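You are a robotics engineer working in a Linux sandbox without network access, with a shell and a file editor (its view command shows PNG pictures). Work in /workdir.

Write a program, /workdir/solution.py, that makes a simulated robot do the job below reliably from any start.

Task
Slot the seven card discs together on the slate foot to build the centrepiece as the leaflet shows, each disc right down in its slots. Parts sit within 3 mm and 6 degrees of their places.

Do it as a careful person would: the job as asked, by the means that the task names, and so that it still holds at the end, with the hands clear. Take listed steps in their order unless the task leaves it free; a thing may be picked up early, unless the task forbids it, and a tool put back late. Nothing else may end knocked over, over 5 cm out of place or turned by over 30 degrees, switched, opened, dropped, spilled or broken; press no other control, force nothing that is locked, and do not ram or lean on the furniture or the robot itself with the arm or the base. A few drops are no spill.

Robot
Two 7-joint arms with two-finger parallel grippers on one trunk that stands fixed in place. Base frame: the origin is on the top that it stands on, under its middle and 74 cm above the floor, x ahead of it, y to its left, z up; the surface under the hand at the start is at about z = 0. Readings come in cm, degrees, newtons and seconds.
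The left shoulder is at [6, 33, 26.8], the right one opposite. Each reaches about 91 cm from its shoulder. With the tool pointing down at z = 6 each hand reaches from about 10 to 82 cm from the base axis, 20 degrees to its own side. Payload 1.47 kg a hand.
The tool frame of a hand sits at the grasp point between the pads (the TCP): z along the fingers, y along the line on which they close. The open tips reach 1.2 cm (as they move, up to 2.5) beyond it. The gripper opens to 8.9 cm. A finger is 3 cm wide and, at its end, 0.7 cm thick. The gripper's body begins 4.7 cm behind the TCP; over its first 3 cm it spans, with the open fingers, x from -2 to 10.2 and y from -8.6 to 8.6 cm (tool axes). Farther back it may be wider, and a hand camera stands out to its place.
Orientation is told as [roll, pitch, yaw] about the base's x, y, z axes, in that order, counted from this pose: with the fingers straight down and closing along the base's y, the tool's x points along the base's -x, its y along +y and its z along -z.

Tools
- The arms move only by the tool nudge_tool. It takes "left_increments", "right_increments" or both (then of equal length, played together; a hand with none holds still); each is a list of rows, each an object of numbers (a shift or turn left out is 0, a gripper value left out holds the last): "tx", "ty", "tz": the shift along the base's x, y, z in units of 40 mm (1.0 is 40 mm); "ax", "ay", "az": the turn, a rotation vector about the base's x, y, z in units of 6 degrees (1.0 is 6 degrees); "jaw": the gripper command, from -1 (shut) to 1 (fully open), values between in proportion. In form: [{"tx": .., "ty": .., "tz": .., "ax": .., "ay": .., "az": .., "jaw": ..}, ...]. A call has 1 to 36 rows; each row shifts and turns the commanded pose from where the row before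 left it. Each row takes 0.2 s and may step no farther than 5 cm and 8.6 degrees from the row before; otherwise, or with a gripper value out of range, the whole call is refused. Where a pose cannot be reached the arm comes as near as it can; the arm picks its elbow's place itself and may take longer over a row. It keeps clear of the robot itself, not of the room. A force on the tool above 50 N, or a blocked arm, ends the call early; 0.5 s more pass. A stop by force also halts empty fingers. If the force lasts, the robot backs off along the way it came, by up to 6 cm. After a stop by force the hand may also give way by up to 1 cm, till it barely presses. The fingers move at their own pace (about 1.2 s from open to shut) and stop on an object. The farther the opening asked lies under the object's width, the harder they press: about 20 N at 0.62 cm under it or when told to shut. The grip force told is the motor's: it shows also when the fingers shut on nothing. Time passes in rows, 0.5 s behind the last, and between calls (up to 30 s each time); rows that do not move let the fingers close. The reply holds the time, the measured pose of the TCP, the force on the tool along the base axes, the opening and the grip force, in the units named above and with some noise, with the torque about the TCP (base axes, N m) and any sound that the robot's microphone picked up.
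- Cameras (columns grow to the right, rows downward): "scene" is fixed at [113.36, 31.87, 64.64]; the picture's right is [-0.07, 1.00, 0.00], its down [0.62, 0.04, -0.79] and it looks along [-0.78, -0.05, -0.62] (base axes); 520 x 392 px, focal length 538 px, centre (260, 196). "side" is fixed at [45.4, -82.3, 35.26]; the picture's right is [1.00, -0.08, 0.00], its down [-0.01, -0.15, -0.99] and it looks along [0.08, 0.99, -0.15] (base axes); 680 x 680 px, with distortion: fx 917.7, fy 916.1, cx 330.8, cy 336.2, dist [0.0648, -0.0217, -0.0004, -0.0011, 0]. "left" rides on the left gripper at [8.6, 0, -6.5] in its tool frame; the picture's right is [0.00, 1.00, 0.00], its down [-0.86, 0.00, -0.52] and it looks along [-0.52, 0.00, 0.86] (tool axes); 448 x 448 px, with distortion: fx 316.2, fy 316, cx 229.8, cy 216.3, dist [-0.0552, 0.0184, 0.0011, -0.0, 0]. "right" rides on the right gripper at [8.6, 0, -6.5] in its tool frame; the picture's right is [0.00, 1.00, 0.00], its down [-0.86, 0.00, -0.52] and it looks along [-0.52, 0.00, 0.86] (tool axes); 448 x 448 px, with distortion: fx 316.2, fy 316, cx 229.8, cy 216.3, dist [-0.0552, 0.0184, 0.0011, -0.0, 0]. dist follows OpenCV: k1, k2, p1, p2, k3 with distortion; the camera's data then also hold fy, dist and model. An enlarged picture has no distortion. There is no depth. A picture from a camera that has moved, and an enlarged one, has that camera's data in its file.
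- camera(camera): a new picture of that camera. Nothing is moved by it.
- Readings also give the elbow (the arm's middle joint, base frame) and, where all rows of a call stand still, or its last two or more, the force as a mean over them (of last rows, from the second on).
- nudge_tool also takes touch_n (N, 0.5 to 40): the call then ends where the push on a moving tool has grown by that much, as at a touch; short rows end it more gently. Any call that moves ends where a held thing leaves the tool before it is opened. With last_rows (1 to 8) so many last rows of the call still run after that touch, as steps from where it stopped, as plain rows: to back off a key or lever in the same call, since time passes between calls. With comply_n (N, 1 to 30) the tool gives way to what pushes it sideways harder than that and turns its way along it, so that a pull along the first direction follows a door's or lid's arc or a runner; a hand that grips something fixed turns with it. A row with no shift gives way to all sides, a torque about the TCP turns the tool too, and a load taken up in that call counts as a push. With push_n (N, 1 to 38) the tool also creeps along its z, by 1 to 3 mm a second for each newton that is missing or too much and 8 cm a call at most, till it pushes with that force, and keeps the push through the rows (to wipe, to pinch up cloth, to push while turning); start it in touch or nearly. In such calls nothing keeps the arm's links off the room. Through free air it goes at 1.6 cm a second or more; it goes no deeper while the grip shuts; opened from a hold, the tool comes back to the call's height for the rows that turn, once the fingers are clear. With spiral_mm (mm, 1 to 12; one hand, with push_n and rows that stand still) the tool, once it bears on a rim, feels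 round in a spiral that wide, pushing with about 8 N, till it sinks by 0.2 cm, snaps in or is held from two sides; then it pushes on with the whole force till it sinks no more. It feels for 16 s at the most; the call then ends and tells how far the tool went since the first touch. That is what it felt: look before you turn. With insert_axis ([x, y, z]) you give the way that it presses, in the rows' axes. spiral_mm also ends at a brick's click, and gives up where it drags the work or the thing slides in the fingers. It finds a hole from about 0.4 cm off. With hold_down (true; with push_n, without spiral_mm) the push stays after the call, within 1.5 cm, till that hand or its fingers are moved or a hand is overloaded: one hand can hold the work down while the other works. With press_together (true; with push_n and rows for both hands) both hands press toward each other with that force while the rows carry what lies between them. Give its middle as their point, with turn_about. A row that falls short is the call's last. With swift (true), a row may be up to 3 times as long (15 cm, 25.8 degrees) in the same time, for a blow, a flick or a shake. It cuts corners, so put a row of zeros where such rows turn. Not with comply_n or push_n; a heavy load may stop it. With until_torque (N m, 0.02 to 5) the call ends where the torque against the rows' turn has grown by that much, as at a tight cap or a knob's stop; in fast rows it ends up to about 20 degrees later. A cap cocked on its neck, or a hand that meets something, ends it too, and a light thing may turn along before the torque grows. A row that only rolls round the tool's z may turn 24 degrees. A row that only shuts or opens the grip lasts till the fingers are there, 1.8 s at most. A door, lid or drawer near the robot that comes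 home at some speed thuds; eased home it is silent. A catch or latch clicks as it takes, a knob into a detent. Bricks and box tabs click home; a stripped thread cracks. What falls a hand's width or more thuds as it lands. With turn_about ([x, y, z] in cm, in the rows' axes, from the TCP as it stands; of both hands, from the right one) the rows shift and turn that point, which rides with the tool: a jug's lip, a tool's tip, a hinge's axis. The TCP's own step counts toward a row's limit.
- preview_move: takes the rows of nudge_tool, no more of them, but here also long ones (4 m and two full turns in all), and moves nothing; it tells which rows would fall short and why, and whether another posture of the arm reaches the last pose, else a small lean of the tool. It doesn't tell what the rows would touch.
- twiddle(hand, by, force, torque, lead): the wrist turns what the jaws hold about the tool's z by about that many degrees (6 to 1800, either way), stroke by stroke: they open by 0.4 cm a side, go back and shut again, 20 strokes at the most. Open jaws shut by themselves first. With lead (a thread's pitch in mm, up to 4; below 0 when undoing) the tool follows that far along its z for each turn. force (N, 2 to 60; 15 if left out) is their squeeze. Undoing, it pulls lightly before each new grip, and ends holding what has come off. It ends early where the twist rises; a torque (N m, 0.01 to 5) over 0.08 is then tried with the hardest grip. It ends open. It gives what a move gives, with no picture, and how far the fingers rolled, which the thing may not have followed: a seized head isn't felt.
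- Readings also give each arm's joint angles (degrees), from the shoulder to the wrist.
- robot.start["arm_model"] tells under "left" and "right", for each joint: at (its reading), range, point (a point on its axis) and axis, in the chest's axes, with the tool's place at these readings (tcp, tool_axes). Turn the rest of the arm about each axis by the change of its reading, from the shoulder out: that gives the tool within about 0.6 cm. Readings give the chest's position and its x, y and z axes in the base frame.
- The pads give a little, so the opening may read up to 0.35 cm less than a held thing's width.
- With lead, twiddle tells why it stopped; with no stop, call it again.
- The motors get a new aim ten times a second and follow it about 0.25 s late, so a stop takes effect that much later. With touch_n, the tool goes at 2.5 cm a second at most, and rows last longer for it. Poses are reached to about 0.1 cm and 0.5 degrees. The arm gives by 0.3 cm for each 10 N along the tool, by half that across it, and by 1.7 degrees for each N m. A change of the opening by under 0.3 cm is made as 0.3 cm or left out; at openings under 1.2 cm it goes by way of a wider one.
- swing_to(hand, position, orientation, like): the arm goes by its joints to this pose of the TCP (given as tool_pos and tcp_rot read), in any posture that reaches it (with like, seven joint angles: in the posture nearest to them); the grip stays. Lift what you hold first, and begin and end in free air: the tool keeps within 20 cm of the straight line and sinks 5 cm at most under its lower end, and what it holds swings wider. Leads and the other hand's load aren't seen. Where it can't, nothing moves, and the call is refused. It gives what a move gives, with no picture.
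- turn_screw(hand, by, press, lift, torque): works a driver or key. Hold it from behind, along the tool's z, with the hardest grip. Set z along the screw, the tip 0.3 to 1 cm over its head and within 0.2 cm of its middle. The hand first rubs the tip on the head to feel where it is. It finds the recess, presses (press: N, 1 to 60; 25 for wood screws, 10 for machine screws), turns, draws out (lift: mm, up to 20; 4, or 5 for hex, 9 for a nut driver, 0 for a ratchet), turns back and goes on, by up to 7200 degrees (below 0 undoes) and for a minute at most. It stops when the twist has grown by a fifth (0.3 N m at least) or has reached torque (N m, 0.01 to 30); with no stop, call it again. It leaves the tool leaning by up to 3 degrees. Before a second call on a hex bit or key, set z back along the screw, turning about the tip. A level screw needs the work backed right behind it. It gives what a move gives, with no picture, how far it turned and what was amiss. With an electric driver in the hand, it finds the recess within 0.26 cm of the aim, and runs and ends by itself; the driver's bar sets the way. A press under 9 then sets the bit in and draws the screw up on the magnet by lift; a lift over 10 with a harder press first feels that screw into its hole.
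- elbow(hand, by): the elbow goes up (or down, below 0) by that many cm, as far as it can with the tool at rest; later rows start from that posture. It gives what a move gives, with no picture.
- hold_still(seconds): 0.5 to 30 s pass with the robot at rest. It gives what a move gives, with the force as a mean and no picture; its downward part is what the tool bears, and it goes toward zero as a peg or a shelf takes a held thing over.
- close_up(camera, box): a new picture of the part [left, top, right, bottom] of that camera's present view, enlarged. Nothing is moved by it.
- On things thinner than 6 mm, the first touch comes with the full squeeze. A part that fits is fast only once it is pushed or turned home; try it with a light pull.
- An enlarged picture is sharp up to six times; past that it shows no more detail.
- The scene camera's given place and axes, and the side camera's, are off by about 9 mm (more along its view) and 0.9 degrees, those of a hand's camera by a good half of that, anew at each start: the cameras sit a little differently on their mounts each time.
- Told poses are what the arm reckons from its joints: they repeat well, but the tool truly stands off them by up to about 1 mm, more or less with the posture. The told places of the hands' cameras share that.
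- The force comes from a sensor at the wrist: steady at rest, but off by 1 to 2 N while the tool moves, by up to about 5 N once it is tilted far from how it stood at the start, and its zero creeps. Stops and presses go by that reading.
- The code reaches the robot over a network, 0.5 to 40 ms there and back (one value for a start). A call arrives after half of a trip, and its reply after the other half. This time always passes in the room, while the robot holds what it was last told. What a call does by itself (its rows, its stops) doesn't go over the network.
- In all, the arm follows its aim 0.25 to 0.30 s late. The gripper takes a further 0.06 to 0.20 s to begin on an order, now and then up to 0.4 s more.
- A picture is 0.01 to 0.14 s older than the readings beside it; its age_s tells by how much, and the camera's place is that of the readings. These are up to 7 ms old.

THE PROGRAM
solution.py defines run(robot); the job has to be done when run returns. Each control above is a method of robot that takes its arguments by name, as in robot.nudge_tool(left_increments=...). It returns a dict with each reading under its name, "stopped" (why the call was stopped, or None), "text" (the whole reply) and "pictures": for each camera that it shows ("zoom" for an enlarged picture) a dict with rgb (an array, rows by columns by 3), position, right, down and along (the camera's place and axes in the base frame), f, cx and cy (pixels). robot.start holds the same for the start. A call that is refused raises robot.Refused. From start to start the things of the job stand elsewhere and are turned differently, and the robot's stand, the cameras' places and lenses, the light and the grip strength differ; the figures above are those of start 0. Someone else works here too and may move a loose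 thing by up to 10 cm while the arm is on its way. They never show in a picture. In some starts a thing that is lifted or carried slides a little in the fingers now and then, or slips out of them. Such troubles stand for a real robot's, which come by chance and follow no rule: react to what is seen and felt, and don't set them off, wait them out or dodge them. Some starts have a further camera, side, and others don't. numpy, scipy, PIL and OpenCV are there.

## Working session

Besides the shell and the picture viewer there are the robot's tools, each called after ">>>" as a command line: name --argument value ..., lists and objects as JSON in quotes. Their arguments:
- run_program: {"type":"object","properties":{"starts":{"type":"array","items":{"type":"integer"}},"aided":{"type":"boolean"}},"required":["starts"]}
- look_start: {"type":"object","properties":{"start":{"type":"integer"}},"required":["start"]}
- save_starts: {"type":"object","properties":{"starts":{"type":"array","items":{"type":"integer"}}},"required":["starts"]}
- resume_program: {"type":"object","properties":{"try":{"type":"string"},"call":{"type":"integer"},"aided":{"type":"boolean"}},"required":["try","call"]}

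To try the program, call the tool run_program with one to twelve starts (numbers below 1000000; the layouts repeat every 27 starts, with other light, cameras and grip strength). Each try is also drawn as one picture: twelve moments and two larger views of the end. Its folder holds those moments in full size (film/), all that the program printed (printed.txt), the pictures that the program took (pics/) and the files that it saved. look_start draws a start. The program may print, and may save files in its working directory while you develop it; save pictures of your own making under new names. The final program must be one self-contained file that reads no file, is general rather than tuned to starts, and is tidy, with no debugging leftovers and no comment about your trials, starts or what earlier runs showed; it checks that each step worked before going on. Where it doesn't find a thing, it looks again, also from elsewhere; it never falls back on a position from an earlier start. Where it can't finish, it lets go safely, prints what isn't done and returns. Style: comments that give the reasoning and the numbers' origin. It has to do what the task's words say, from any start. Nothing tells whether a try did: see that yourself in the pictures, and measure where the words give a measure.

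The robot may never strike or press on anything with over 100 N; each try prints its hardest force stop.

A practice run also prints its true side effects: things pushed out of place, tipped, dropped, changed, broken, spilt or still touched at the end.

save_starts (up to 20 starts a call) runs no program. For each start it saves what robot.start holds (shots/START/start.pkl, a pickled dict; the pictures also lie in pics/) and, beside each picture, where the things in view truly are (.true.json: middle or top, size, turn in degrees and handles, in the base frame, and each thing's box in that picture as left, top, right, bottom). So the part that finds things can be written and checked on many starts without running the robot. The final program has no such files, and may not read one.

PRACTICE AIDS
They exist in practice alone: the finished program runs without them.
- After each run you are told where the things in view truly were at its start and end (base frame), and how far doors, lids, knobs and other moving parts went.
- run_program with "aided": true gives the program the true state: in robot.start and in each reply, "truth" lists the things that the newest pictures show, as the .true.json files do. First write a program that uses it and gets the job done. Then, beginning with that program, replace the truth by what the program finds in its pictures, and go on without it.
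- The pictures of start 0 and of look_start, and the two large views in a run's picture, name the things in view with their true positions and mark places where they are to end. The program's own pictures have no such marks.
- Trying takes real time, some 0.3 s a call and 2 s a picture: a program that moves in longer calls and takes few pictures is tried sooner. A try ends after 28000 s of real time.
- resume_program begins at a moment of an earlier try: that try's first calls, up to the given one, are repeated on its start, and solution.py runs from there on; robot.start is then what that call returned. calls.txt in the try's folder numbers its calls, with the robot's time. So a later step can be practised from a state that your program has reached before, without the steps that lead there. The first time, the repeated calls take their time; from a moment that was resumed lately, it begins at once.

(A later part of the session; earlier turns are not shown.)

```bash
cd /workdir && cat src/e_plan.py src/f_body.py
```

```text
# ---------------------------------------------------------------- ways through free air

def room(poses, spheres, solids):
    """The least gap to the table and the solids of spheres that ride through the poses."""
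    centres = np.array([carry(T, spheres[:, :3]) for T in poses])
    return np.min(np.minimum(centres[..., 2], distance(centres, solids)) - spheres[:, 3])


def above(T, solids):
    """The lowest pose over T from which a hand with a disc can swing away."""
    hand = np.array([*PALM_BALLS, LOAD_BALL])
    return next(far for far in (pose(z=rise) @ T for rise in itertools.count(3)) if room([far], hand, solids) > 2.8)


def glide(*poses):
    """Poses about 1 cm and 5 degrees apart along straight moves through the given ones."""
    found = []
    for a, b in zip(poses, poses[1:]):
        step = np.r_[b[:3, 3] - a[:3, 3], rotvec(b @ inv(a))]
        for share in np.linspace(0, 1, 2 + int(np.abs(step / (1, 1, 1, 5, 5, 5)).max())):
            found.append(pose(*a[:3, 3]) @ twist(share * step) @ pose(*-a[:3, 3]) @ a)
    return found


def circles(spheres):
    """Points round the outlines of spheres as seen from above."""
    spheres = np.reshape(spheres, (-1, 1, 4))
    return np.reshape(spheres[..., :2] + spheres[..., 3:] * ring(1, 12)[:, ::2], (-1, 2))


def hull(points):
    return points[ConvexHull(points).vertices]


def outside(points, area):
    """How far points lie, as seen from above, beyond the sides of a convex area."""
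    return (points[..., :2] @ area.equations[:, :2].T + area.equations[:, 2]).max(-1)


OVERHANG = 4.5      # the table is reckoned about this much smaller than it is, so no wall can be nearer to it
# A hand swings to `far`, comes straight down to `near` and goes on to `work`.
Stroke = namedtuple("Stroke", "cost work near far at_work at_far", defaults=[np.inf] + 5 * [None])


class Planner:
    """Picks postures for one arm, and ways between them, that keep clear of all that is known."""

    def __init__(self, arm, solids, spheres, area, floor, comfort, failed):
        self.arm, self.solids, self.spheres, self.area, self.floor = arm, solids, spheres, area, floor
        self.comfort = comfort      # a swing that passes closer than this to anything costs more
        self.failed = failed        # poses at which this hand's work has come to nothing
        self.top = corners(solids)[:, 2].max() if solids else 0.0

    def clearance(self, q, at_work=False):
        """Each posture's least gap to the table, the things, the other arm, the trunk and itself.

        A hand at work is left to a closer check against the table and the things.
        """
        arm = self.arm
        centres = arm.centres(q)
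        own = (arm.link >= 2) & ~(at_work & (np.arange(len(arm.link)) == len(arm.link) - 1))
        points, radii = centres[:, own], arm.radii[own]
        gaps = points[..., 2] - self.floor * (arm.link[own] >= 4)
        low = points[..., 2] - radii < self.top + 6
        gaps[low] = np.minimum(gaps[low], distance(points[low], self.solids))
        gaps[:, at_work & (arm.link[own] == 7)] = np.inf
        apart = cdist(points.reshape(-1, 3), self.spheres[:, :3]) - self.spheres[:, 3]
        gaps = np.minimum(gaps, apart.min(1).reshape(gaps.shape))
        far, near = arm.link >= 5, arm.link <= 2
        folded = np.linalg.norm(centres[:, far, None] - centres[:, None, near], axis=3) - arm.radii[near]
        return np.minimum((gaps - radii).min(1), (folded.min(2) - arm.radii[far]).min(1))

    def overhang(self, q):
        """How far each posture sticks out of the area that is known to be free of walls."""
        return np.maximum((outside(self.arm.centres(q), self.area) + self.arm.radii).max(1), 0)

    def risk(self, q, at_work=False):
        # The robot stops of its own accord where these spheres come within 1 to 2 cm of its other parts.
        gap, overhang = self.clearance(q, at_work), self.overhang(q)
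        tight = np.maximum(5 - gap, 0) ** 2 / 2 + 20 * np.maximum(2.2 - gap, 0)
        return np.where((gap > 0.8) & (overhang < OVERHANG), tight + overhang ** 2 / 2, np.inf)

    def posture(self, T, near=None, at_work=False):
        """The cost of the best posture for a pose of the tool, and that posture."""
        q = self.arm.postures(T)
        if not len(q):
            return np.inf, None
        cost = self.arm.strain(q)
        if near is not None:
            cost = cost + np.abs(q - near).max(1) / 8
        # The least strained ones, and a sample of the rest in case those run into something.
        order = np.argsort(cost)
        some = np.r_[order[:4], order[4::1 + len(q) // 60]]
        cost = cost[some] + self.risk(q[some], at_work)
        return cost.min(), q[some[np.argmin(cost)]]

    def stroke(self, work, opening, solids, standoff=0.0):
        """The way down to a pose among the solids; its last stretch, `standoff` long, runs along the fingers."""
        near, hand = work @ pose(z=-standoff), hand_balls(opening)
        path = [work, work @ pose(z=-standoff / 2)] + [pose(z=rise) @ near for rise in (0, 1.5, 3, 5, 7, 10, 13)]
        # The parts' places are known to about a millimetre.
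        gap = room(path, hand, solids)
        if gap < 0.12:
            return Stroke()
        far = above(near, self.solids)
        cost, at_work = self.posture(work, at_work=True)
        more, at_far = self.posture(far, near=at_work) if cost < np.inf else (np.inf, None)
        cost += more + 30 * max(0.5 - gap, 0)
        cost += sum(25 * (np.linalg.norm(work - there) < 1.5) + 10 * (np.linalg.norm(work - there) < 8) for there in self.failed)
        return Stroke(cost, work, near, far, at_work, at_far)

    def swing_cost(self, a, b, margin):
        """The cost of turning all joints evenly from a to b."""
        travel = np.abs(b - a).max()
        q = np.linspace(a, b, 3 + int(travel / 3))
        tool = self.arm.frames(q)[:, 7, :3, 3]
        # swing_to itself refuses to bow out by 20 cm or to sag by 5.
        bow = np.linalg.norm(tool - np.linspace(tool[0], tool[-1], len(q)), axis=1).max()
        if bow > 15 or tool[:, 2].min() < min(tool[0, 2], tool[-1, 2]) - 3.5:
            return np.inf
        gap, overhang = self.clearance(q), self.overhang(q)
        if gap.min() < margin or overhang.max() > max(OVERHANG, overhang[0]) + 1:
            return np.inf
        return 1 + travel / 60 + np.sum(np.maximum(self.comfort - gap, 0) ** 2 + overhang ** 2) / 10

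    def stops(self, start, goal, shuffle):
        """Postures that a way may lead through: higher up, and more or less far out from the column."""
        found, column = [], self.arm.shoulder[:2]
        for q, rise, pull in itertools.product((start, goal), (8, 20, 35), (0, 1)):
            T = self.arm.tool(q)
            out = T[:2, 3] - column
            found.append(self.posture(pose(*pull * (36 * unit(out) - out), rise) @ T, near=q)[1])
        found = [q for q in found if q is not None]
        ends = [start, goal] + found
        for _ in range(12 + shuffle):
            a, b = (ends[i] for i in RANDOM.integers(len(ends), size=2))
            found.append(a + (b - a) * RANDOM.uniform(0.3, 0.7) + RANDOM.normal(0, shuffle / 4, 7))
        return [q for q in found if np.all((q > self.arm.low + 3) & (q < self.arm.high - 3))]

    def way(self, start, goal, refused=()):
        """The postures to swing through, by a cheapest-first search that tests swings only when it must."""
        margin = min(2.0, self.clearance(np.array([start, goal])).min() - 0.3)
        for shuffle in (0, 40, 100):
            nodes = [start, goal] + self.stops(start, goal, shuffle)
            queue, reached = [(0.0, 0.0, True, [0])], set()
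            while queue:
                _, cost, tested, path = heapq.heappop(queue)
                here = nodes[path[-1]]
                if path[-1] in reached or (len(path) == 2 and any(np.allclose(here, q, atol=2) for q in refused)):
                    continue
                still = 0 if path[-1] == 1 else 1 + np.abs(goal - here).max() / 60
                if not tested:
                    cost += self.swing_cost(nodes[path[-2]], here, margin)
                    if cost < np.inf:
                        heapq.heappush(queue, (cost + still, cost, True, path))
                elif path[-1] == 1:
                    return [nodes[i] for i in path[1:]]
                else:
                    reached.add(path[-1])
                    for i in set(range(len(nodes))) - reached:
                        least = (2 - (i == 1)) + (np.abs(nodes[i] - here).max() + np.abs(goal - nodes[i]).max()) / 60
                        heapq.heappush(queue, (cost + least, cost, False, path + [i]))
        raise NoWay("no clear way for the arm")


# ---------------------------------------------------------------- moving and looking

GAP = 1.8                       # the jaws' opening round a disc's faces: room for 7 mm of error each side
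RIM_GAP = 2 * RADIUS + 0.7      # and round its rim: little more, for the tips go forward as the jaws shut
# One finger as the hand's camera sees it (tool y, and z from its tip), a little too large; it hides things.
FINGER = Plate([(-0.05, 0.1), (-0.05, -7), (3.8, -7), (2.4, -3.4), (1.6, -3.2), (1.6, -1.1), (0.8, -1.1), (0.8, 0.1)],
               3.4, 2.0)


def other(hand):
    return HANDS[hand == HANDS[0]]


def fingers(tool, opening):
    return [(FINGER, tool @ pose(y=side * opening / 2, z=tip_reach(opening), yaw=side * 90)) for side in (-1, 1)]


class Hold:
    """A disc in a hand; `place` is its pose in the tool's frame."""

    def __init__(self, hand, disc, place):
        self.hand, self.disc, self.place = hand, disc, place
        self.by_rim = bool(abs(place[1, 1]) < 0.5)
        self.width, self.opening = (2 * RADIUS, RIM_GAP) if self.by_rim else (THICK, GAP)

    def spin(self):
        """Of a disc held by its faces: the turn about the tool's y from the fingers' direction to its top."""
        return math.degrees(math.atan2(self.place[0, 2], self.place[2, 2]))

    def squared(self):
        """The hold once the pads have pushed the disc to their middle and, if they meet its faces, flat."""
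        x, _, z = self.place[:3, 3]
        if self.by_rim:
            return Hold(self.hand, self.disc, pose(y=-self.place[1, 3]) @ self.place)
        return Hold(self.hand, self.disc, pose(x, 0, z, spin=self.spin()))


class Body:
    """The robot: its readings, its moves and its cameras."""

    def __init__(self, robot, things):
        self.robot, self.things, self.readings = robot, things, dict(robot.start)
        self.arms = {hand: Arm(robot.start["arm_model"][hand], robot.start["chest position"]) for hand in HANDS}
        self.lenses = {name: View(picture) for name, picture in robot.start["pictures"].items()}
        self.mounts = {hand: inv(self.tool(hand)) @ self.lenses[hand].camera for hand in HANDS}
        self.camera_errors = {}     # from a hand camera's told pose to its true one, once measured
        self.table_tints = {}       # for each camera, the table's tint in each whole picture
        self.floor = 0.0            # the hands stay above this while a thing's place is unknown
        self.load = None            # the hold on the disc that is being carried
        self.exits = {}             # for a hand that is at work, the pose to draw back to; None for straight up
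        self.failed = []            # (hand, pose) of strokes that came to nothing
        arms = np.vstack([self.spheres(hand) for hand in HANDS])
        # No wall stands where the arms are, nor where their shoulders turn.
        self.free = hull(circles(np.vstack([arms, *((*arm.shoulder, 13) for arm in self.arms.values())])))
        self.table = circles([(*arm.shoulder, 5) for arm in self.arms.values()])       # points that span what is known of it
        cameras = [(*lens.camera[:3, 3], 4) for lens in self.lenses.values()]
        self.fixtures = np.vstack([TRUNK_BALLS, *(ball for ball in cameras if cdist([ball[:3]], arms[:, :3]).min() > 13)])

    def call(self, control, **arguments):
        """Use a control; every reply is checked for a disc that is no longer in the fingers."""
        reply = getattr(self.robot, control)(**arguments)
        self.readings.update(reply)
        if self.load and not self.grips(self.load):
            load, self.load = self.load, None
            raise Astray(load.disc, (self.tool(load.hand) @ load.place)[:3, 3], "has slipped out of the fingers")
        return reply

    def tool(self, hand):
        T = pose(*self.readings[hand + "_tool_pos"])
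        T[:3, :3] = Rotation.from_euler("xyz", self.readings[hand + "_tcp_rot"], degrees=True).as_matrix()
        return T @ DOWN

    def joints(self, hand):
        return np.array(self.readings[hand + "_joint angles"], float)

    def opening(self, hand):
        return self.readings[hand + "_gripper_width"]

    def spheres(self, hand, last_link=7):
        arm = self.arms[hand]
        return np.c_[arm.centres(self.joints(hand))[0], arm.radii][arm.link <= last_link]

    def known(self):
        return [thing for thing in self.things if thing.T is not None]

    def solids(self, without=None):
        return [solid for thing in self.known() for solid in thing.solids(without=without)]

    def plates(self, without=None):
        return [plate for thing in self.known() for plate in thing.plates(without)]

    # The jaws

    def jaws(self, hand, opening):
        self.call("nudge_tool", **{hand + "_increments": [{"jaw": 2 * opening / FULL_OPENING - 1}]})
        self.arms[hand].cover(max(opening, GAP))

    def grips(self, hold):
        """Whether the fingers press on something of the disc's size."""
        least, most = (hold.width - 0.35, hold.width + 0.2) if hold.by_rim else (THICK / 2, 2 * THICK)
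        return least < self.opening(hold.hand) < most and self.readings[hold.hand + "_grip_force"] > 2

    def pinch(self, hold):
        """Shut the jaws on a disc; edge to edge they are only asked for their least step, 0.3, under its width."""
        self.jaws(hold.hand, hold.width - 0.3 if hold.by_rim else 0)
        if not self.grips(hold):
            self.call("hold_still", seconds=0.5)        # the gripper now and then begins late
        if not self.grips(hold):
            print("   pinch", self.opening(hold.hand), self.readings[hold.hand + "_grip_force"])  #D
            self.jaws(hold.hand, hold.opening)
            raise Trouble(f"the fingers did not close on the {hold.disc.colour} disc")

    def let_go(self):
        load, self.load = self.load, None
        self.jaws(load.hand, load.opening)
        return load

    # Straight moves, close to the work

    def move(self, hand, T, step=2.5, rest=0, **options):
        """Go straight to T; returns why the move was stopped, if it was."""
        here = self.tool(hand)
        shift, turning = T[:3, 3] - here[:3, 3], rotvec(T @ inv(here))
        count = max(1, math.ceil(np.linalg.norm(shift) / step), math.ceil(np.linalg.norm(turning) / 6))
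        row = dict(zip(("tx", "ty", "tz", "ax", "ay", "az"), (np.r_[shift / 4, turning / 6] / count).tolist()))
        rows = [row] * count + [{"tx": 0.0}] * rest
        return self.call("nudge_tool", **{hand + "_increments": rows}, **options)["stopped"]

    def lift(self, hand, rise, **options):
        return self.move(hand, pose(z=rise) @ self.tool(hand), **options)

    def settle(self, hand, T, point):
        """Bring a point of the tool to where it is at T, as closely as the joints' friction lets it."""
        for _ in range(4):
            here = self.tool(hand)
            miss = carry(T, point) - carry(here, point)
            askew = np.linalg.norm(rotvec(T @ inv(here))) > 0.4
            if np.linalg.norm(miss[:2]) < 0.05 and abs(miss[2]) < 0.12 and not askew:
                break
            # A joint that comes unstuck overshoots, so a small miss is only made up in part.
            self.move(hand, T if askew or np.linalg.norm(miss) > 0.2 else pose(*0.6 * miss) @ here, rest=2)
        return np.linalg.norm(carry(T, point) - carry(self.tool(hand), point))

    def reach(self, hand, T, point):
        """Go to T with a light touch, where nothing should be in the way."""
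        if self.move(hand, T, touch_n=5):
            raise Trouble(f"the {hand} hand touched something on its way")
        if self.settle(hand, T, point) > 0.25:
            raise NoWay(f"the {hand} arm falls short")

    def exit(self, hand):
        return above(self.tool(hand), self.solids()) if self.exits[hand] is None else self.exits[hand]

    def withdraw(self):
        """Draw back any hand that is at work."""
        for hand in list(self.exits):
            far = self.exit(hand)
            if self.move(hand, far):        # a disc that has just been lost can end a move once more
                self.move(hand, far)
            del self.exits[hand]

    # Swings, through free air

    def planner(self, hand, alone=False):
        """alone: as if the other arm, apart from its column, had already made room, unless it is at work."""
        # Nor does a wall stand where a hand is meant to work, or where the leaflet's reader would sit.
        spots = [(*carry(thing.T, (0, -80, 0)), 20) if isinstance(thing, Leaflet) else (*where[:3, 3], 14)
                 for thing in self.known() for where, _ in thing.solids()]
        area = ConvexHull(np.vstack([self.free, self.table, circles(spots)]))
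        spheres = self.spheres(other(hand), 1 if alone and other(hand) not in self.exits else 7)
        if other(hand) in self.exits:
            back = (self.exit(other(hand)) - self.tool(other(hand)))[:3, 3]
            spheres = np.vstack([spheres, spheres[self.arms[other(hand)].link >= 4] + (*back, 0)])
        # A disc is carried low, so that it would not fall far; an empty hand keeps farther off.
        comfort = 3 if self.load and self.load.hand == hand else 5
        return Planner(self.arms[hand], self.solids(), np.vstack([self.fixtures, spheres]), area, self.floor, comfort,
                       [there for used, there in self.failed if used == hand])

    def swing(self, hand, goal):
        """Go to a posture by a clear way; the way is planned anew wherever the arm did otherwise."""
        arm, refused, way = self.arms[hand], [], []
        for _ in range(14):
            way = way or self.planner(hand).way(self.joints(hand), goal, refused)
            q = way.pop(0)
            T = arm.tool(q)
            orientation = Rotation.from_matrix((T @ DOWN)[:3, :3]).as_euler("xyz", degrees=True)
            try:
                stopped = self.call("swing_to", hand=hand, position=T[:3, 3].tolist(),
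                                    orientation=orientation.tolist(), like=q.tolist())["stopped"]
            except self.robot.Refused:
                refused, way = refused + [q], []
                if sum(np.array_equal(q, goal) for q in refused) > 2:
                    break
                continue
            if stopped and "left the tool" not in stopped:
                raise Bump(f"the {hand} arm was stopped on its way: {stopped}")
            if not way and not stopped:
                return
            if stopped or np.abs(self.joints(hand) - q).max() > 8:
                way = []
        raise NoWay(f"the {hand} arm found no way")

    def make_room(self, hand, postures):
        """Move the other arm aside if it is close to any of these postures."""
        idle, arm = self.arms[other(hand)], self.arms[hand]
        used, radii = arm.centres(postures).reshape(-1, 3), np.tile(arm.radii, len(postures))
        movable = idle.link >= 2

        def crowding(q):
            gaps = (cdist(idle.centres(q)[0, movable], used) - radii).min(1) - idle.radii[movable]
            wanted = np.where(idle.link[movable] > 2, 10, 5)
            return np.max(np.maximum(wanted - gaps, 0) ** 2 / 2 + 20 * np.maximum(2.5 - gaps, 0))

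        now = self.joints(other(hand))
        if crowding(now) < 3 or other(hand) in self.exits:
            return
        # Resting postures, with the hand high and pointing down.  While the upper arm stands about upright,
        # joints 1 and 3 can turn against each other, which swings the shoulder's bulge out of the way.
        rests = np.array([(idle.mirror * bearing - twisted, back, twisted, 85 - back, 0, 95, 0)
                          for bearing in range(-105, 106, 15) for back in (-5, -20) for twisted in range(-90, 91, 30)], float)
        rests = rests[np.all((rests > idle.low + 10) & (rests < idle.high - 10), axis=1)]
        planner = self.planner(other(hand))
        costs = planner.risk(rests) + [crowding(q) + planner.overhang(np.linspace(now, q, 7)).max() for q in rests]
        costs += np.abs(rests[:, 2]) / 45 + np.abs(rests - now)[:, :6].max(1) / 60
        for best in np.argsort(costs)[:4]:
            if costs[best] < crowding(now):
                with contextlib.suppress(NoWay):
                    return self.swing(other(hand), rests[best])

    def go(self, hand, posture, then=()):
        """Swing to a posture, with room for the postures that are to follow it."""
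        self.make_room(hand, np.vstack([np.linspace(self.joints(hand), posture, 6), *then]))
        self.swing(hand, posture)

    def begin(self, hand, stroke, then=()):
        """Swing to the top of a stroke."""
        if stroke.cost == np.inf:
            raise NoWay(f"the {hand} hand cannot work there")
        self.go(hand, stroke.at_far, [stroke.at_work, *then])
        self.exits[hand] = None

    def visit(self, choices, near=None):
        """Go to the handiest of several (penalty, hand, pose); returns that hand."""
        planners, options = {hand: self.planner(hand, alone=True) for hand in HANDS}, []
        for penalty, hand, T in sorted(choices, key=lambda choice: choice[0]):
            if len(options) >= 3 and penalty > options[2][0]:
                break
            cost, q = planners[hand].posture(T, self.joints(hand) if near is None else near)
            if cost < np.inf:
                options = sorted(options + [(penalty + cost, hand, q)], key=lambda option: option[0])
        for _, hand, q in options[:3]:
            try:
                self.go(hand, q)
                return hand
            except NoWay:
                pass
        raise NoWay("no hand can get to a place to look from")

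    # Pictures

    def look(self, camera, points=None, still=False):
        """A picture of the present view, enlarged to just take in these points."""
        lens, box = self.lenses[camera], None
        if camera in HANDS:
            if not still:
                self.call("hold_still", seconds=0.5)        # the arm trails its aim, the picture the readings
            lens.camera = self.tool(camera) @ self.mounts[camera]
        if points is not None:
            pixels = lens.project(points)
            low, high = np.clip([pixels.min(0) - 10, pixels.max(0) + 10], 0, lens.size)
            if np.all(high - low > 20) and np.all(high - low < 0.9 * lens.size):
                box = [*np.floor(low).astype(int).tolist(), *np.ceil(high).astype(int).tolist()]
        if box:
            view = View(self.call("close_up", camera=camera, box=box)["pictures"]["zoom"])
        else:
            view = View(self.call("camera", camera=camera)["pictures"][camera])
        if camera in HANDS:
            view.camera = view.camera @ self.camera_errors.get(camera, np.eye(4))
            view.in_front = fingers(self.tool(camera), self.opening(camera))
        standing = [self.spheres(hand, 4 if hand == camera else 7) for hand in HANDS]
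        view.blank(np.vstack([TRUNK_BALLS, *standing]))
        # Colours are judged against the table's, which only whole pictures show enough of.
        seen = self.table_tints.setdefault(camera, [])
        if not box:
            seen.append(table_tint(view))
        view.balance = np.median(seen or [table_tint(view)], 0)
        if not box:
            self.table = hull(np.vstack([self.table, table_spots(view)]))
        return view
```

```bash
cd /workdir && cat src/g_find.py src/h_measure.py
```

```text
# ---------------------------------------------------------------- finding things by their colours

# Each material's ln(red / green), ln(green / blue) and ln(green), less those of the teal table top
# in the same picture, and their scatter; measured over many cameras and lights.
PAINTS = {"table": ((0.04, 0.00, 0.0), (0.05, 0.035, 0.4)),
          "wood": ((0.49, 0.29, 0.0), (0.08, 0.10, 0.25)),
          "slate": ((0.27, -0.03, -0.35), (0.04, 0.03, 0.22)),
          "brass": ((0.48, 0.75, -0.7), (0.08, 0.18, 0.5)),
          "paper": ((0.31, 0.06, 0.4), (0.05, 0.04, 0.3)),
          "pink": ((0.60, 0.09, -0.1), (0.05, 0.05, 0.3)),
          "grey": ((0.32, 0.06, 0.25), (0.05, 0.06, 0.3)),
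          "green": ((0.05, 0.30, 0.1), (0.05, 0.06, 0.3)),
          "gold": ((0.45, 0.58, 0.2), (0.06, 0.08, 0.3))}
CARDS = ("pink", "grey", "green", "gold")


def tint(rgb):
    red, green, blue = np.moveaxis(np.log(np.asarray(rgb, np.float32) + 4), -1, 0)
    return np.stack([red - green, green - blue, green], axis=-1)


def unlikeness(tints, paint):
    middle, scatter = PAINTS[paint]
    return np.sum(((tints - middle) / scatter) ** 2, axis=-1)


def table_tint(view):
    """The tint of the table: that of the most teal fifth of the open pixels that are not nearly black."""
    tints = tint(cv2.GaussianBlur(view.rgb, (0, 0), 0.8))[view.open >= view.open.max()]
    tints = tints[tints[:, 2] >= min(3.5, np.median(tints[:, 2]))]
    redness = tints[:, 0] - 0.6 * tints[:, 1]
    # The limits are the table's under the strongest colour casts, in case little of it shows.
    return np.clip(np.median(tints[redness <= np.percentile(redness, 20)], 0), (-0.45, -0.22, 4.0), (-0.17, 0.06, 5.2))


def balanced(view):
    return tint(cv2.GaussianBlur(view.rgb, (0, 0), 0.8)) - view.balance


def bare_table(view):
    """The mask of the pixels that surely show the table: the sky in the window is of its hue, but brighter."""
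    tints = balanced(view)
    bare = (unlikeness(tints, "table") < 6.8) & (tints[..., 2] < 0.45)
    return cv2.erode(bare.astype(np.uint8) * view.open, np.ones((7, 7)))


def table_spots(view):
    """Places where a picture shows the table, drawn 6% towards the camera to allow for its errors."""
    rays, eye = view.rays(np.argwhere(cv2.erode(bare_table(view), np.ones((3, 3))))[::7, ::-1]), view.camera[:3, 3]
    rays = rays[rays[:, 2] < -0.3]
    return (eye - 0.94 * rays * eye[2] / rays[:, 2:])[:, :2]


class Glance:
    """A whole picture, sorted by material."""

    def __init__(self, view):
        self.view, tints = view, balanced(view)
        like = {paint: 1 / (1 + (unlikeness(tints, paint) / 9) ** 3) for paint in PAINTS}
        table, wood = like["table"], like["wood"]
        card = np.max([like[paint] for paint in CARDS], 0)
        dark = np.clip(3 * (cv2.blur(tints[..., 2], (61, 61)) - tints[..., 2]), 0, 1) * (1 - table)
        # The brown floor passes for wood or brass, but lies outside the table's outline.
        top = cv2.erode((table > 0.7).astype(np.uint8) * view.open, np.ones((5, 5)))
        if top.any():
            cv2.fillConvexPoly(top, cv2.convexHull(cv2.findNonZero(top)), 1)
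        top = cv2.dilate(top, np.ones((9, 9)))
        # What each kind of spot gains or loses by what is seen there.  Bare table round a thing
        # proves little by itself, so it gains little.
        gains = {"table": 1.3 * table - 0.8,
                 "board": top * np.maximum(2 * wood, 0.9 * card) - table - 0.6,
                 "card": 1.2 * np.maximum(card, wood) - table - 0.5,
                 "slate": 2 * top * np.maximum(like["slate"], like["brass"] / 2) - table - 0.7,
                 "brass": 3 * top * cv2.dilate(like["brass"], np.ones((5, 5))) - table - 1,
                 "paper": 1.5 * like["paper"] * (1 - dark) - 2 * table - 0.6,
                 "print": 3 * dark - 2 * table - 1}
        self.gains = {kind: (gain * view.open).astype(np.float32) for kind, gain in gains.items()}

    def score(self, spots, places):
        """How well a thing's spots fit this picture, for each of the places (x, y, yaw)."""
        view, total = self.view, np.zeros(len(places), np.float32)
        eye, axes = view.camera[:3, 3], view.camera[:3, :3].astype(np.float32)
        turns = turn(2, places[:, 2]).astype(np.float32)
        away = (np.c_[places[:, :2], 0 * places[:, 0]] - eye).astype(np.float32)
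        away_own = np.einsum("nji,nj->ni", turns, away)
        origin, to_camera = away @ axes, np.einsum("ji,njk->nik", axes, turns)
        for kind, point, normal in spots:
            q = origin + to_camera @ point
            pixels = (view.centre + view.f * q[:, :2] / np.maximum(q[:, 2:], 1e-3)).clip(0, view.size - 1).astype(int)
            facing = -(away_own + point) @ normal / np.maximum(q[:, 2], 1e-3)
            total += self.gains[kind][pixels[:, 1], pixels[:, 0]] * np.clip(4 * facing - 0.3, 0, 1)
        # A near picture counts for more than a far one.
        return total / len(spots) * np.minimum(view.f / np.linalg.norm(away, axis=1) / 6, 2)


def spots_of(thing):
    """Sample spots on and round a thing: (kind, point, the side from which it shows)."""
    up, spots = (0, 0, 1), []
    circle = turn(2, np.arange(15, 360, 30))[:, :, 0]
    if isinstance(thing, Leaflet):
        def panel(foot, x, s):
            slope = np.array([0, LEAFLET_RIDGE - foot, LEAFLET_TOP])
            return (x, foot, 0) + s * unit(slope), (0, np.sign(foot) * slope[2], abs(slope[1]))

        spots += [("paper", *panel(LEAFLET_FRONT, x, s)) for x in (-20, -7, 7, 20) for s in (1, 13.5, 28.5)]
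        spots += [("paper", *panel(LEAFLET_FRONT, x, 6.3)) for x in (-9, 4.5, 19.5)]
        spots += [("paper", *panel(LEAFLET_BACK, x, s)) for x in (-20, 0, 20) for s in (4, 25)]
        # The dark round plan at the lower right, and the foot drawn at the upper left.
        spots += [("print", *panel(LEAFLET_FRONT, 12.5 + 3.5 * x, 6.3 + 3.5 * s)) for x, s, _ in circle[::2]]
        spots += [("print", *panel(LEAFLET_FRONT, x, 18)) for x in (-17, -13)]
        spots += [("table", (x, LEAFLET_FRONT - 2, 0), (0, -1, 0.6)) for x in range(-20, 21, 8)]
        spots += [("table", (x, y, 0), (x, 0, 12)) for x in (-23.5, 23.5) for y in (-8, -2, 6)]
        spots += [("table", (x, LEAFLET_BACK + 2.5, 0), (0, 1, 0.3)) for x in (-16, 0, 16)]
    elif isinstance(thing, Rack):
        end = thing.length / 2
        spots += [("board", (x, y, RACK_TOP), up) for x in (-2.9, 0, 2.9) for y in np.linspace(0.7 - end, end - 0.7, 7)]
        spots += [("table", (x, y, 0), (x, 0, 2)) for x in (-5, 5) for y in np.linspace(1 - end, end - 1, 5)]
        spots += [("table", (x, side * (end + 1.8), 0), (0, side, 0.6)) for x in (-2.5, 0, 2.5) for side in (-1, 1)]
    else:
        spots += [("slate", (5.2 * x, 5.2 * y, FOOT_TOP), (x, y, 1 if thing.discs() else 4)) for x, y, _ in circle]
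        spots += [("table", (7.6 * x, 7.6 * y, 0), (x, y, 1)) for x, y, _ in circle]
        if len(thing.discs()) < 3:
            spots += [("brass", (x, y, FOOT_TOP + 1.5), up) for x in (-2.7, 0, 2.7) for y in PAIR]
    for disc, x, side in itertools.product(thing.discs(), (-2.2, 2.2), (-1, 1)):
        spots.append(("card", carry(disc.place, (x, 0, 1.2)), side * disc.place[:3, 1]))
    return [(kind, np.float32(point), np.float32(unit(np.array(side, float)))) for kind, point, side in spots]


def doubt(places, refuted):
    """How often a close look near each place has been in vain."""
    return sum(np.linalg.norm(places[:, :2] - T[:2, 3], axis=1) < 4 for T in refuted)


def likeliest(thing, glances, places, count=1, middle=None, refuted=()):
    """The best (score, pose) of a thing among the places (x, y, yaw), each polished, none close to another.

    Of places that no picture shows, those nearest to `middle` come first.
    """
    spots = spots_of(thing)

    def scores(some):
        total, doubts = sum(glance.score(spots, some) for glance in glances), doubt(some, refuted)
        total = np.minimum(total, total * 0.4 ** doubts) - doubts / 4
        return total if middle is None else total - np.hypot(*(some[:, :2] - middle).T) / 2000

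    found, rough = [], scores(places)
    while len(found) < count and len(places):
        starts = places[np.argsort(-rough)[:5]]
        for step in (1.0, 0.5):
            starts = (starts[:, None] + np.array(list(itertools.product((-1, 0, 1), repeat=3))) * (step, step, 5 * step)).reshape(-1, 3)
            fine = scores(starts)
            starts = starts[np.argsort(-fine)[:5]]
        found.append((fine.max(), pose(*starts[0, :2], 0, starts[0, 2])))
        far = np.hypot(*(places[:, :2] - starts[0, :2]).T) > 8
        places, rough = places[far], rough[far]
    return sorted(found, key=lambda entry: -entry[0])


def places_in(low, high, step, yaws):
    return np.stack(np.meshgrid(np.arange(low[0], high[0], step), np.arange(low[1], high[1], step), yaws), -1).reshape(-1, 3)


class Trace:
    """Where a picture shows a card's colour that the known things do not account for: 1 if so, -1 if not."""

    def __init__(self, view, colour, things, table):
        self.view, tints = view, balanced(view)
        unlike = {paint: unlikeness(tints, paint) for paint in PAINTS}
        # The floor beside the table is as brown as the racks, and the leaflet has discs printed on it.
        unlike["paper"] = unlike[colour]
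        rival, covered = np.minimum(np.minimum(unlike["table"], unlike["wood"]), 36), np.zeros(view.open.shape, bool)
        for T, half, paint in (solid for thing in things for solid in thing.painted_solids()):
            mask = view.shadow(corners([(T, np.add(half, 0.2))])) > 0
            rival, covered = np.where(mask, np.minimum(rival, unlike[paint]), rival), covered | mask
        gain = np.tanh((rival - unlike[colour]) / 6)
        # Walls and window frames pass for grey card, so what shows beyond the table counts for nothing.
        rays, eye = view.rays(np.argwhere(np.ones(gain.shape))[:, ::-1]), view.camera[:3, 3]
        beyond = outside(eye - rays * eye[2] / np.minimum(rays[:, 2:], -0.01), ConvexHull(table)).reshape(gain.shape) > OVERHANG
        # Where a known thing shows, the disc may still lie behind it.
        self.gain = np.where(covered, np.maximum(gain, -0.1), gain) * view.open * ~beyond

    def guesses(self, count):
        """Middles and normals of discs that would cover some of the coloured pixels: flat ones, and others."""
        weights = np.maximum(cv2.blur(self.gain, (7, 7)), 1e-2).ravel() ** 3
        rows, columns = np.unravel_index(RANDOM.choice(weights.size, count, p=weights / weights.sum()), self.gain.shape)
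        rays = self.view.rays(np.c_[columns, rows])
        flat, eye = RANDOM.random(count) < 0.3, self.view.camera[:3, 3]
        heights = np.where(flat, THICK / 2, RANDOM.exponential(5, count))
        middles = eye + rays * ((heights - eye[2]) / np.minimum(rays[:, 2], -0.1))[:, None]
        return np.c_[middles, np.where(flat[:, None], (0, 0, 1), unit(RANDOM.normal(size=(count, 3))))]

    def mean(self, points):
        columns, rows = np.moveaxis(np.clip(self.view.project(points) + 0.5, 0, self.view.size - 1).astype(int), -1, 0)
        return self.gain[rows, columns].mean(1)

    def score(self, faces, middles, normals):
        """The gain over each disc's face, by the area that it takes up against a disc that lies flat below."""
        eye = self.view.camera[:3, 3]
        facing = np.abs(np.sum(unit(eye - middles) * normals, 1)) + THICK / RADIUS
        # A patch that goes on all round the disc is too large to be it.
        halo = self.mean(middles[:, None] + ring(RADIUS + 1, 12)[:, ::2] @ self.view.camera[:3, :2].T)
        return (self.mean(faces) - np.maximum(halo, 0)) * facing * (eye[2] / np.maximum(eye[2] - middles[:, 2], 8)) ** 2


def likeliest_disc(traces, solids, refuted=()):
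    """The (score, pose but for its spin) of the disc that best explains the traces, by breeding guesses."""
    face = np.vstack([ring(radius, count) for radius, count in ((1.3, 5), (2.4, 10), (3.2, 15))])

    def axes(normals):
        level = unit(np.cross(normals, (1e-3, 2e-3, 1)))
        return np.stack([level, normals, np.cross(level, normals)], axis=-1)

    def scores(guesses):
        middles, normals = guesses[:, :3], unit(guesses[:, 3:])
        offsets = np.einsum("nij,pj->npi", axes(normals), face)
        seen = sum(trace.score(middles[:, None] + offsets, middles, normals) for trace in traces)
        # It has to rest on something, without being sunk into it.
        body = middles[:, None] + offsets * RADIUS / 3.2
        gap = np.minimum(body[..., 2], distance(body, solids)).min(1)
        return seen * 0.5 ** doubt(middles, refuted) - 0.1 * len(traces) * np.maximum(np.abs(gap) - 0.4, 0)

    guesses = np.vstack([trace.guesses(2400 // len(traces)) for trace in traces])
    for size in np.geomspace(1.2, 0.1, 10):
        best = guesses[np.argsort(-scores(guesses))[:40]]
        steps = RANDOM.normal(size=(20, 40, 6)) * size * (1, 1, 0.6, 0.2, 0.2, 0.2)
        guesses = np.vstack([best, *(best + steps)])
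    fine = scores(guesses)
    best, T = guesses[np.argmax(fine)], np.eye(4)
    T[:3] = np.c_[axes(unit(best[3:])), best[:3]]
    return fine.max(), T


# ---------------------------------------------------------------- measuring things

def viewpoint(target, yaw, height, back=0.0, aside=0.0, slant=0.0):
    """A tool pose over a target, drawn back to its camera's side and slanted that way about the target."""
    return pose(*target, yaw, -slant) @ pose(-back, aside, height) @ DOWN


def around(T, margin):
    """Points round the disc at T."""
    return corners([(T, np.add(DISC_SOLID, margin))])


def locate(thing, T, views, spread, others=()):
    """Fit a thing's place on the table (x, y, z, yaw) to pictures, from T on; returns it and the fit."""
    T = pose(z=-T[2, 3]) @ T
    fit = Fit(views, lambda x: thing.laid_out(T @ pose(*x)), spread, others).search().search(0.25).refine()
    debug("locate " + thing.name, fit, T @ pose(*fit.x))  #D
    return T @ pose(*fit.x), fit


def free_fit(plate, T, views, spread, others=(), reaches=(7, 5, 4, 3, 2, 2), search=False):
    """Fit one plate, free in all six ways; returns its pose and the fit."""
    fit = Fit(views, lambda x: [(plate, T @ twist(x))], spread, others)
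    if search:
        fit.search().search(0.25)
    return T @ twist(fit.refine(reaches).x), fit


def loose_fit(plate, T, views, others=()):
    """Fit a disc whose pose is known roughly and whose spin not at all: first its rim, then its slots."""
    T, _ = free_fit(BLANK, T, views, (0.7, 0.7, 0.7, 10, 0.01, 10), others, search=True)
    spins, score = np.arange(360), np.zeros(360)
    turns = T[:3, :3] @ turn(1, spins)
    for view in views:
        side = np.sign(carry(inv(T), view.camera[:3, 3])[1])
        slots = (np.hypot(*plate.points[:, ::2].T) < RADIUS - 0.15) & (plate.points[:, 1] * side > 0.99 * plate.half)
        pixels, ahead = (view.project(T[:3, 3] + np.einsum("sij,pj->spi", turns, points[slots]))
                         for points in (plate.points, plate.points + 0.01 * plate.directions))
        direction = np.rint(np.arctan2(*np.moveaxis(ahead - pixels, -1, 0)) * -8 / math.pi).astype(int) % 8
        at = np.clip(pixels + 0.5, 0, view.size - 1).astype(int)
        score += (view.edge_maps(2.5)[direction, at[..., 1], at[..., 0]] * view.open[at[..., 1], at[..., 0]]).sum(1)
    fits = []
    for _ in range(4):
        spin = np.argmax(score)
        score[np.abs(wrap(spins - spin)) < 10] = -1
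        fits.append(free_fit(plate, T @ pose(spin=spin), views, (0.2, 0.2, 0.2, 2, 2, 2), others))
    print("   spins", [(round(angles(inv(T) @ found)[1]), int(fit.tally())) for found, fit in fits])  #D
    return max(fits, key=lambda found: found[1].tally())


def misfits(view, T, others):
    """How badly the disc at T fits each kind of card, by its tint and by its slots; None if it hardly shows."""
    eye = view.camera[:3, 3]
    facing = unit(carry(inv(T), eye))[1]
    # Spots on its upper part that miss the slots and the gold disc's heart.
    points = carry(T, [(x, np.sign(facing) * THICK / 2, z) for x in np.linspace(-2.8, 2.8, 15) for z in np.linspace(-1, 2, 7)
                       if 1.7 < math.hypot(x, z) < 3.0 and (z < 1.5 or abs(x) < 1.5)])
    points = points[view.inside(view.project(points))]
    for plate, where in others + view.in_front:
        points = points[~plate.hides(carry(inv(where), eye), carry(inv(where), points))]
    if len(points) < 8 or abs(facing) < 0.15:
        return None
    columns, rows = np.rint(view.project(points)).astype(int).T
    seen = np.median(balanced(view)[rows, columns], 0)
    tallies = {colour: free_fit(DISC[colour], T, [view], (0.2, 0.1, 0.1, 0.5, 3, 1), others)[1].tally() for colour in CARDS}
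    print("   card", seen, [round(float(unlikeness(seen, c))) for c in CARDS], [int(tallies[c]) for c in CARDS])  #D
    return {colour: unlikeness(seen, colour) - tallies[colour] / 2 for colour in CARDS}


def in_fingers(view, hold, tool):
    """The hold as the hand's own picture shows it, or as it was if the disc cannot be made out.

    A disc that is held by its faces shows edge-on, which only tells where its plane is.
    """
    plate, T = hold.disc.plate, tool @ hold.place
    if hold.by_rim:
        found, fit = loose_fit(plate, T, [view])
    else:
        fit = Fit([view], lambda x: [(plate, T @ pose(y=x[0]))], [0.15]).search().refine()
        found = T @ pose(y=fit.x[0])
    debug("in fingers", fit, inv(tool) @ found)  #D
    return Hold(hold.hand, hold.disc, inv(tool) @ found) if fit.support() > 0.55 else hold


def in_plane(view, hold, tool, others):
    """The hold as a picture of the disc's face shows it, or None; and whether its slots showed how it is spun.

    Its weight may have slid it down by as much as the fingers overlap it, and turned it a little.
    """
    T, others = tool @ hold.place, others + fingers(tool, THICK)
    T = pose(*T[2, 1] * T[:3, 1] - (0, 0, 1)) @ T
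    fit = Fit([view], lambda x: [(BLANK, T @ pose(x[0], 0, x[1]))], (2.3, 2.3), others).search().search(0.25).refine()
    debug("in plane", fit, inv(tool) @ T @ pose(fit.x[0], 0, fit.x[1]))  #D
    if fit.support() < 0.55:
        return None, False
    T, found = T @ pose(fit.x[0], 0, fit.x[1]), []
    for spin in range(-20, 21, 4):
        fit = Fit([view], lambda x, spin=spin: [(hold.disc.plate, T @ pose(x[0], 0, x[1], spin=spin + x[2]))], (0.05, 0.05, 2), others)
        fit.refine((4, 3, 2, 2))
        slots = np.hypot(*fit.points[:, ::2].T) < RADIUS - 0.08
        found.append((np.sum(fit.hits[slots]) / (np.sum(slots) + 6), fit.parts(fit.x)[0][1], fit))
    share, spun, fit = max(found, key=lambda entry: entry[0])
    debug("in plane slots", fit, inv(tool) @ spun, np.round([f[0] for f in found], 2))  #D
    return Hold(hold.hand, hold.disc, inv(tool) @ (spun if share > 0.55 else T)), share > 0.55
```

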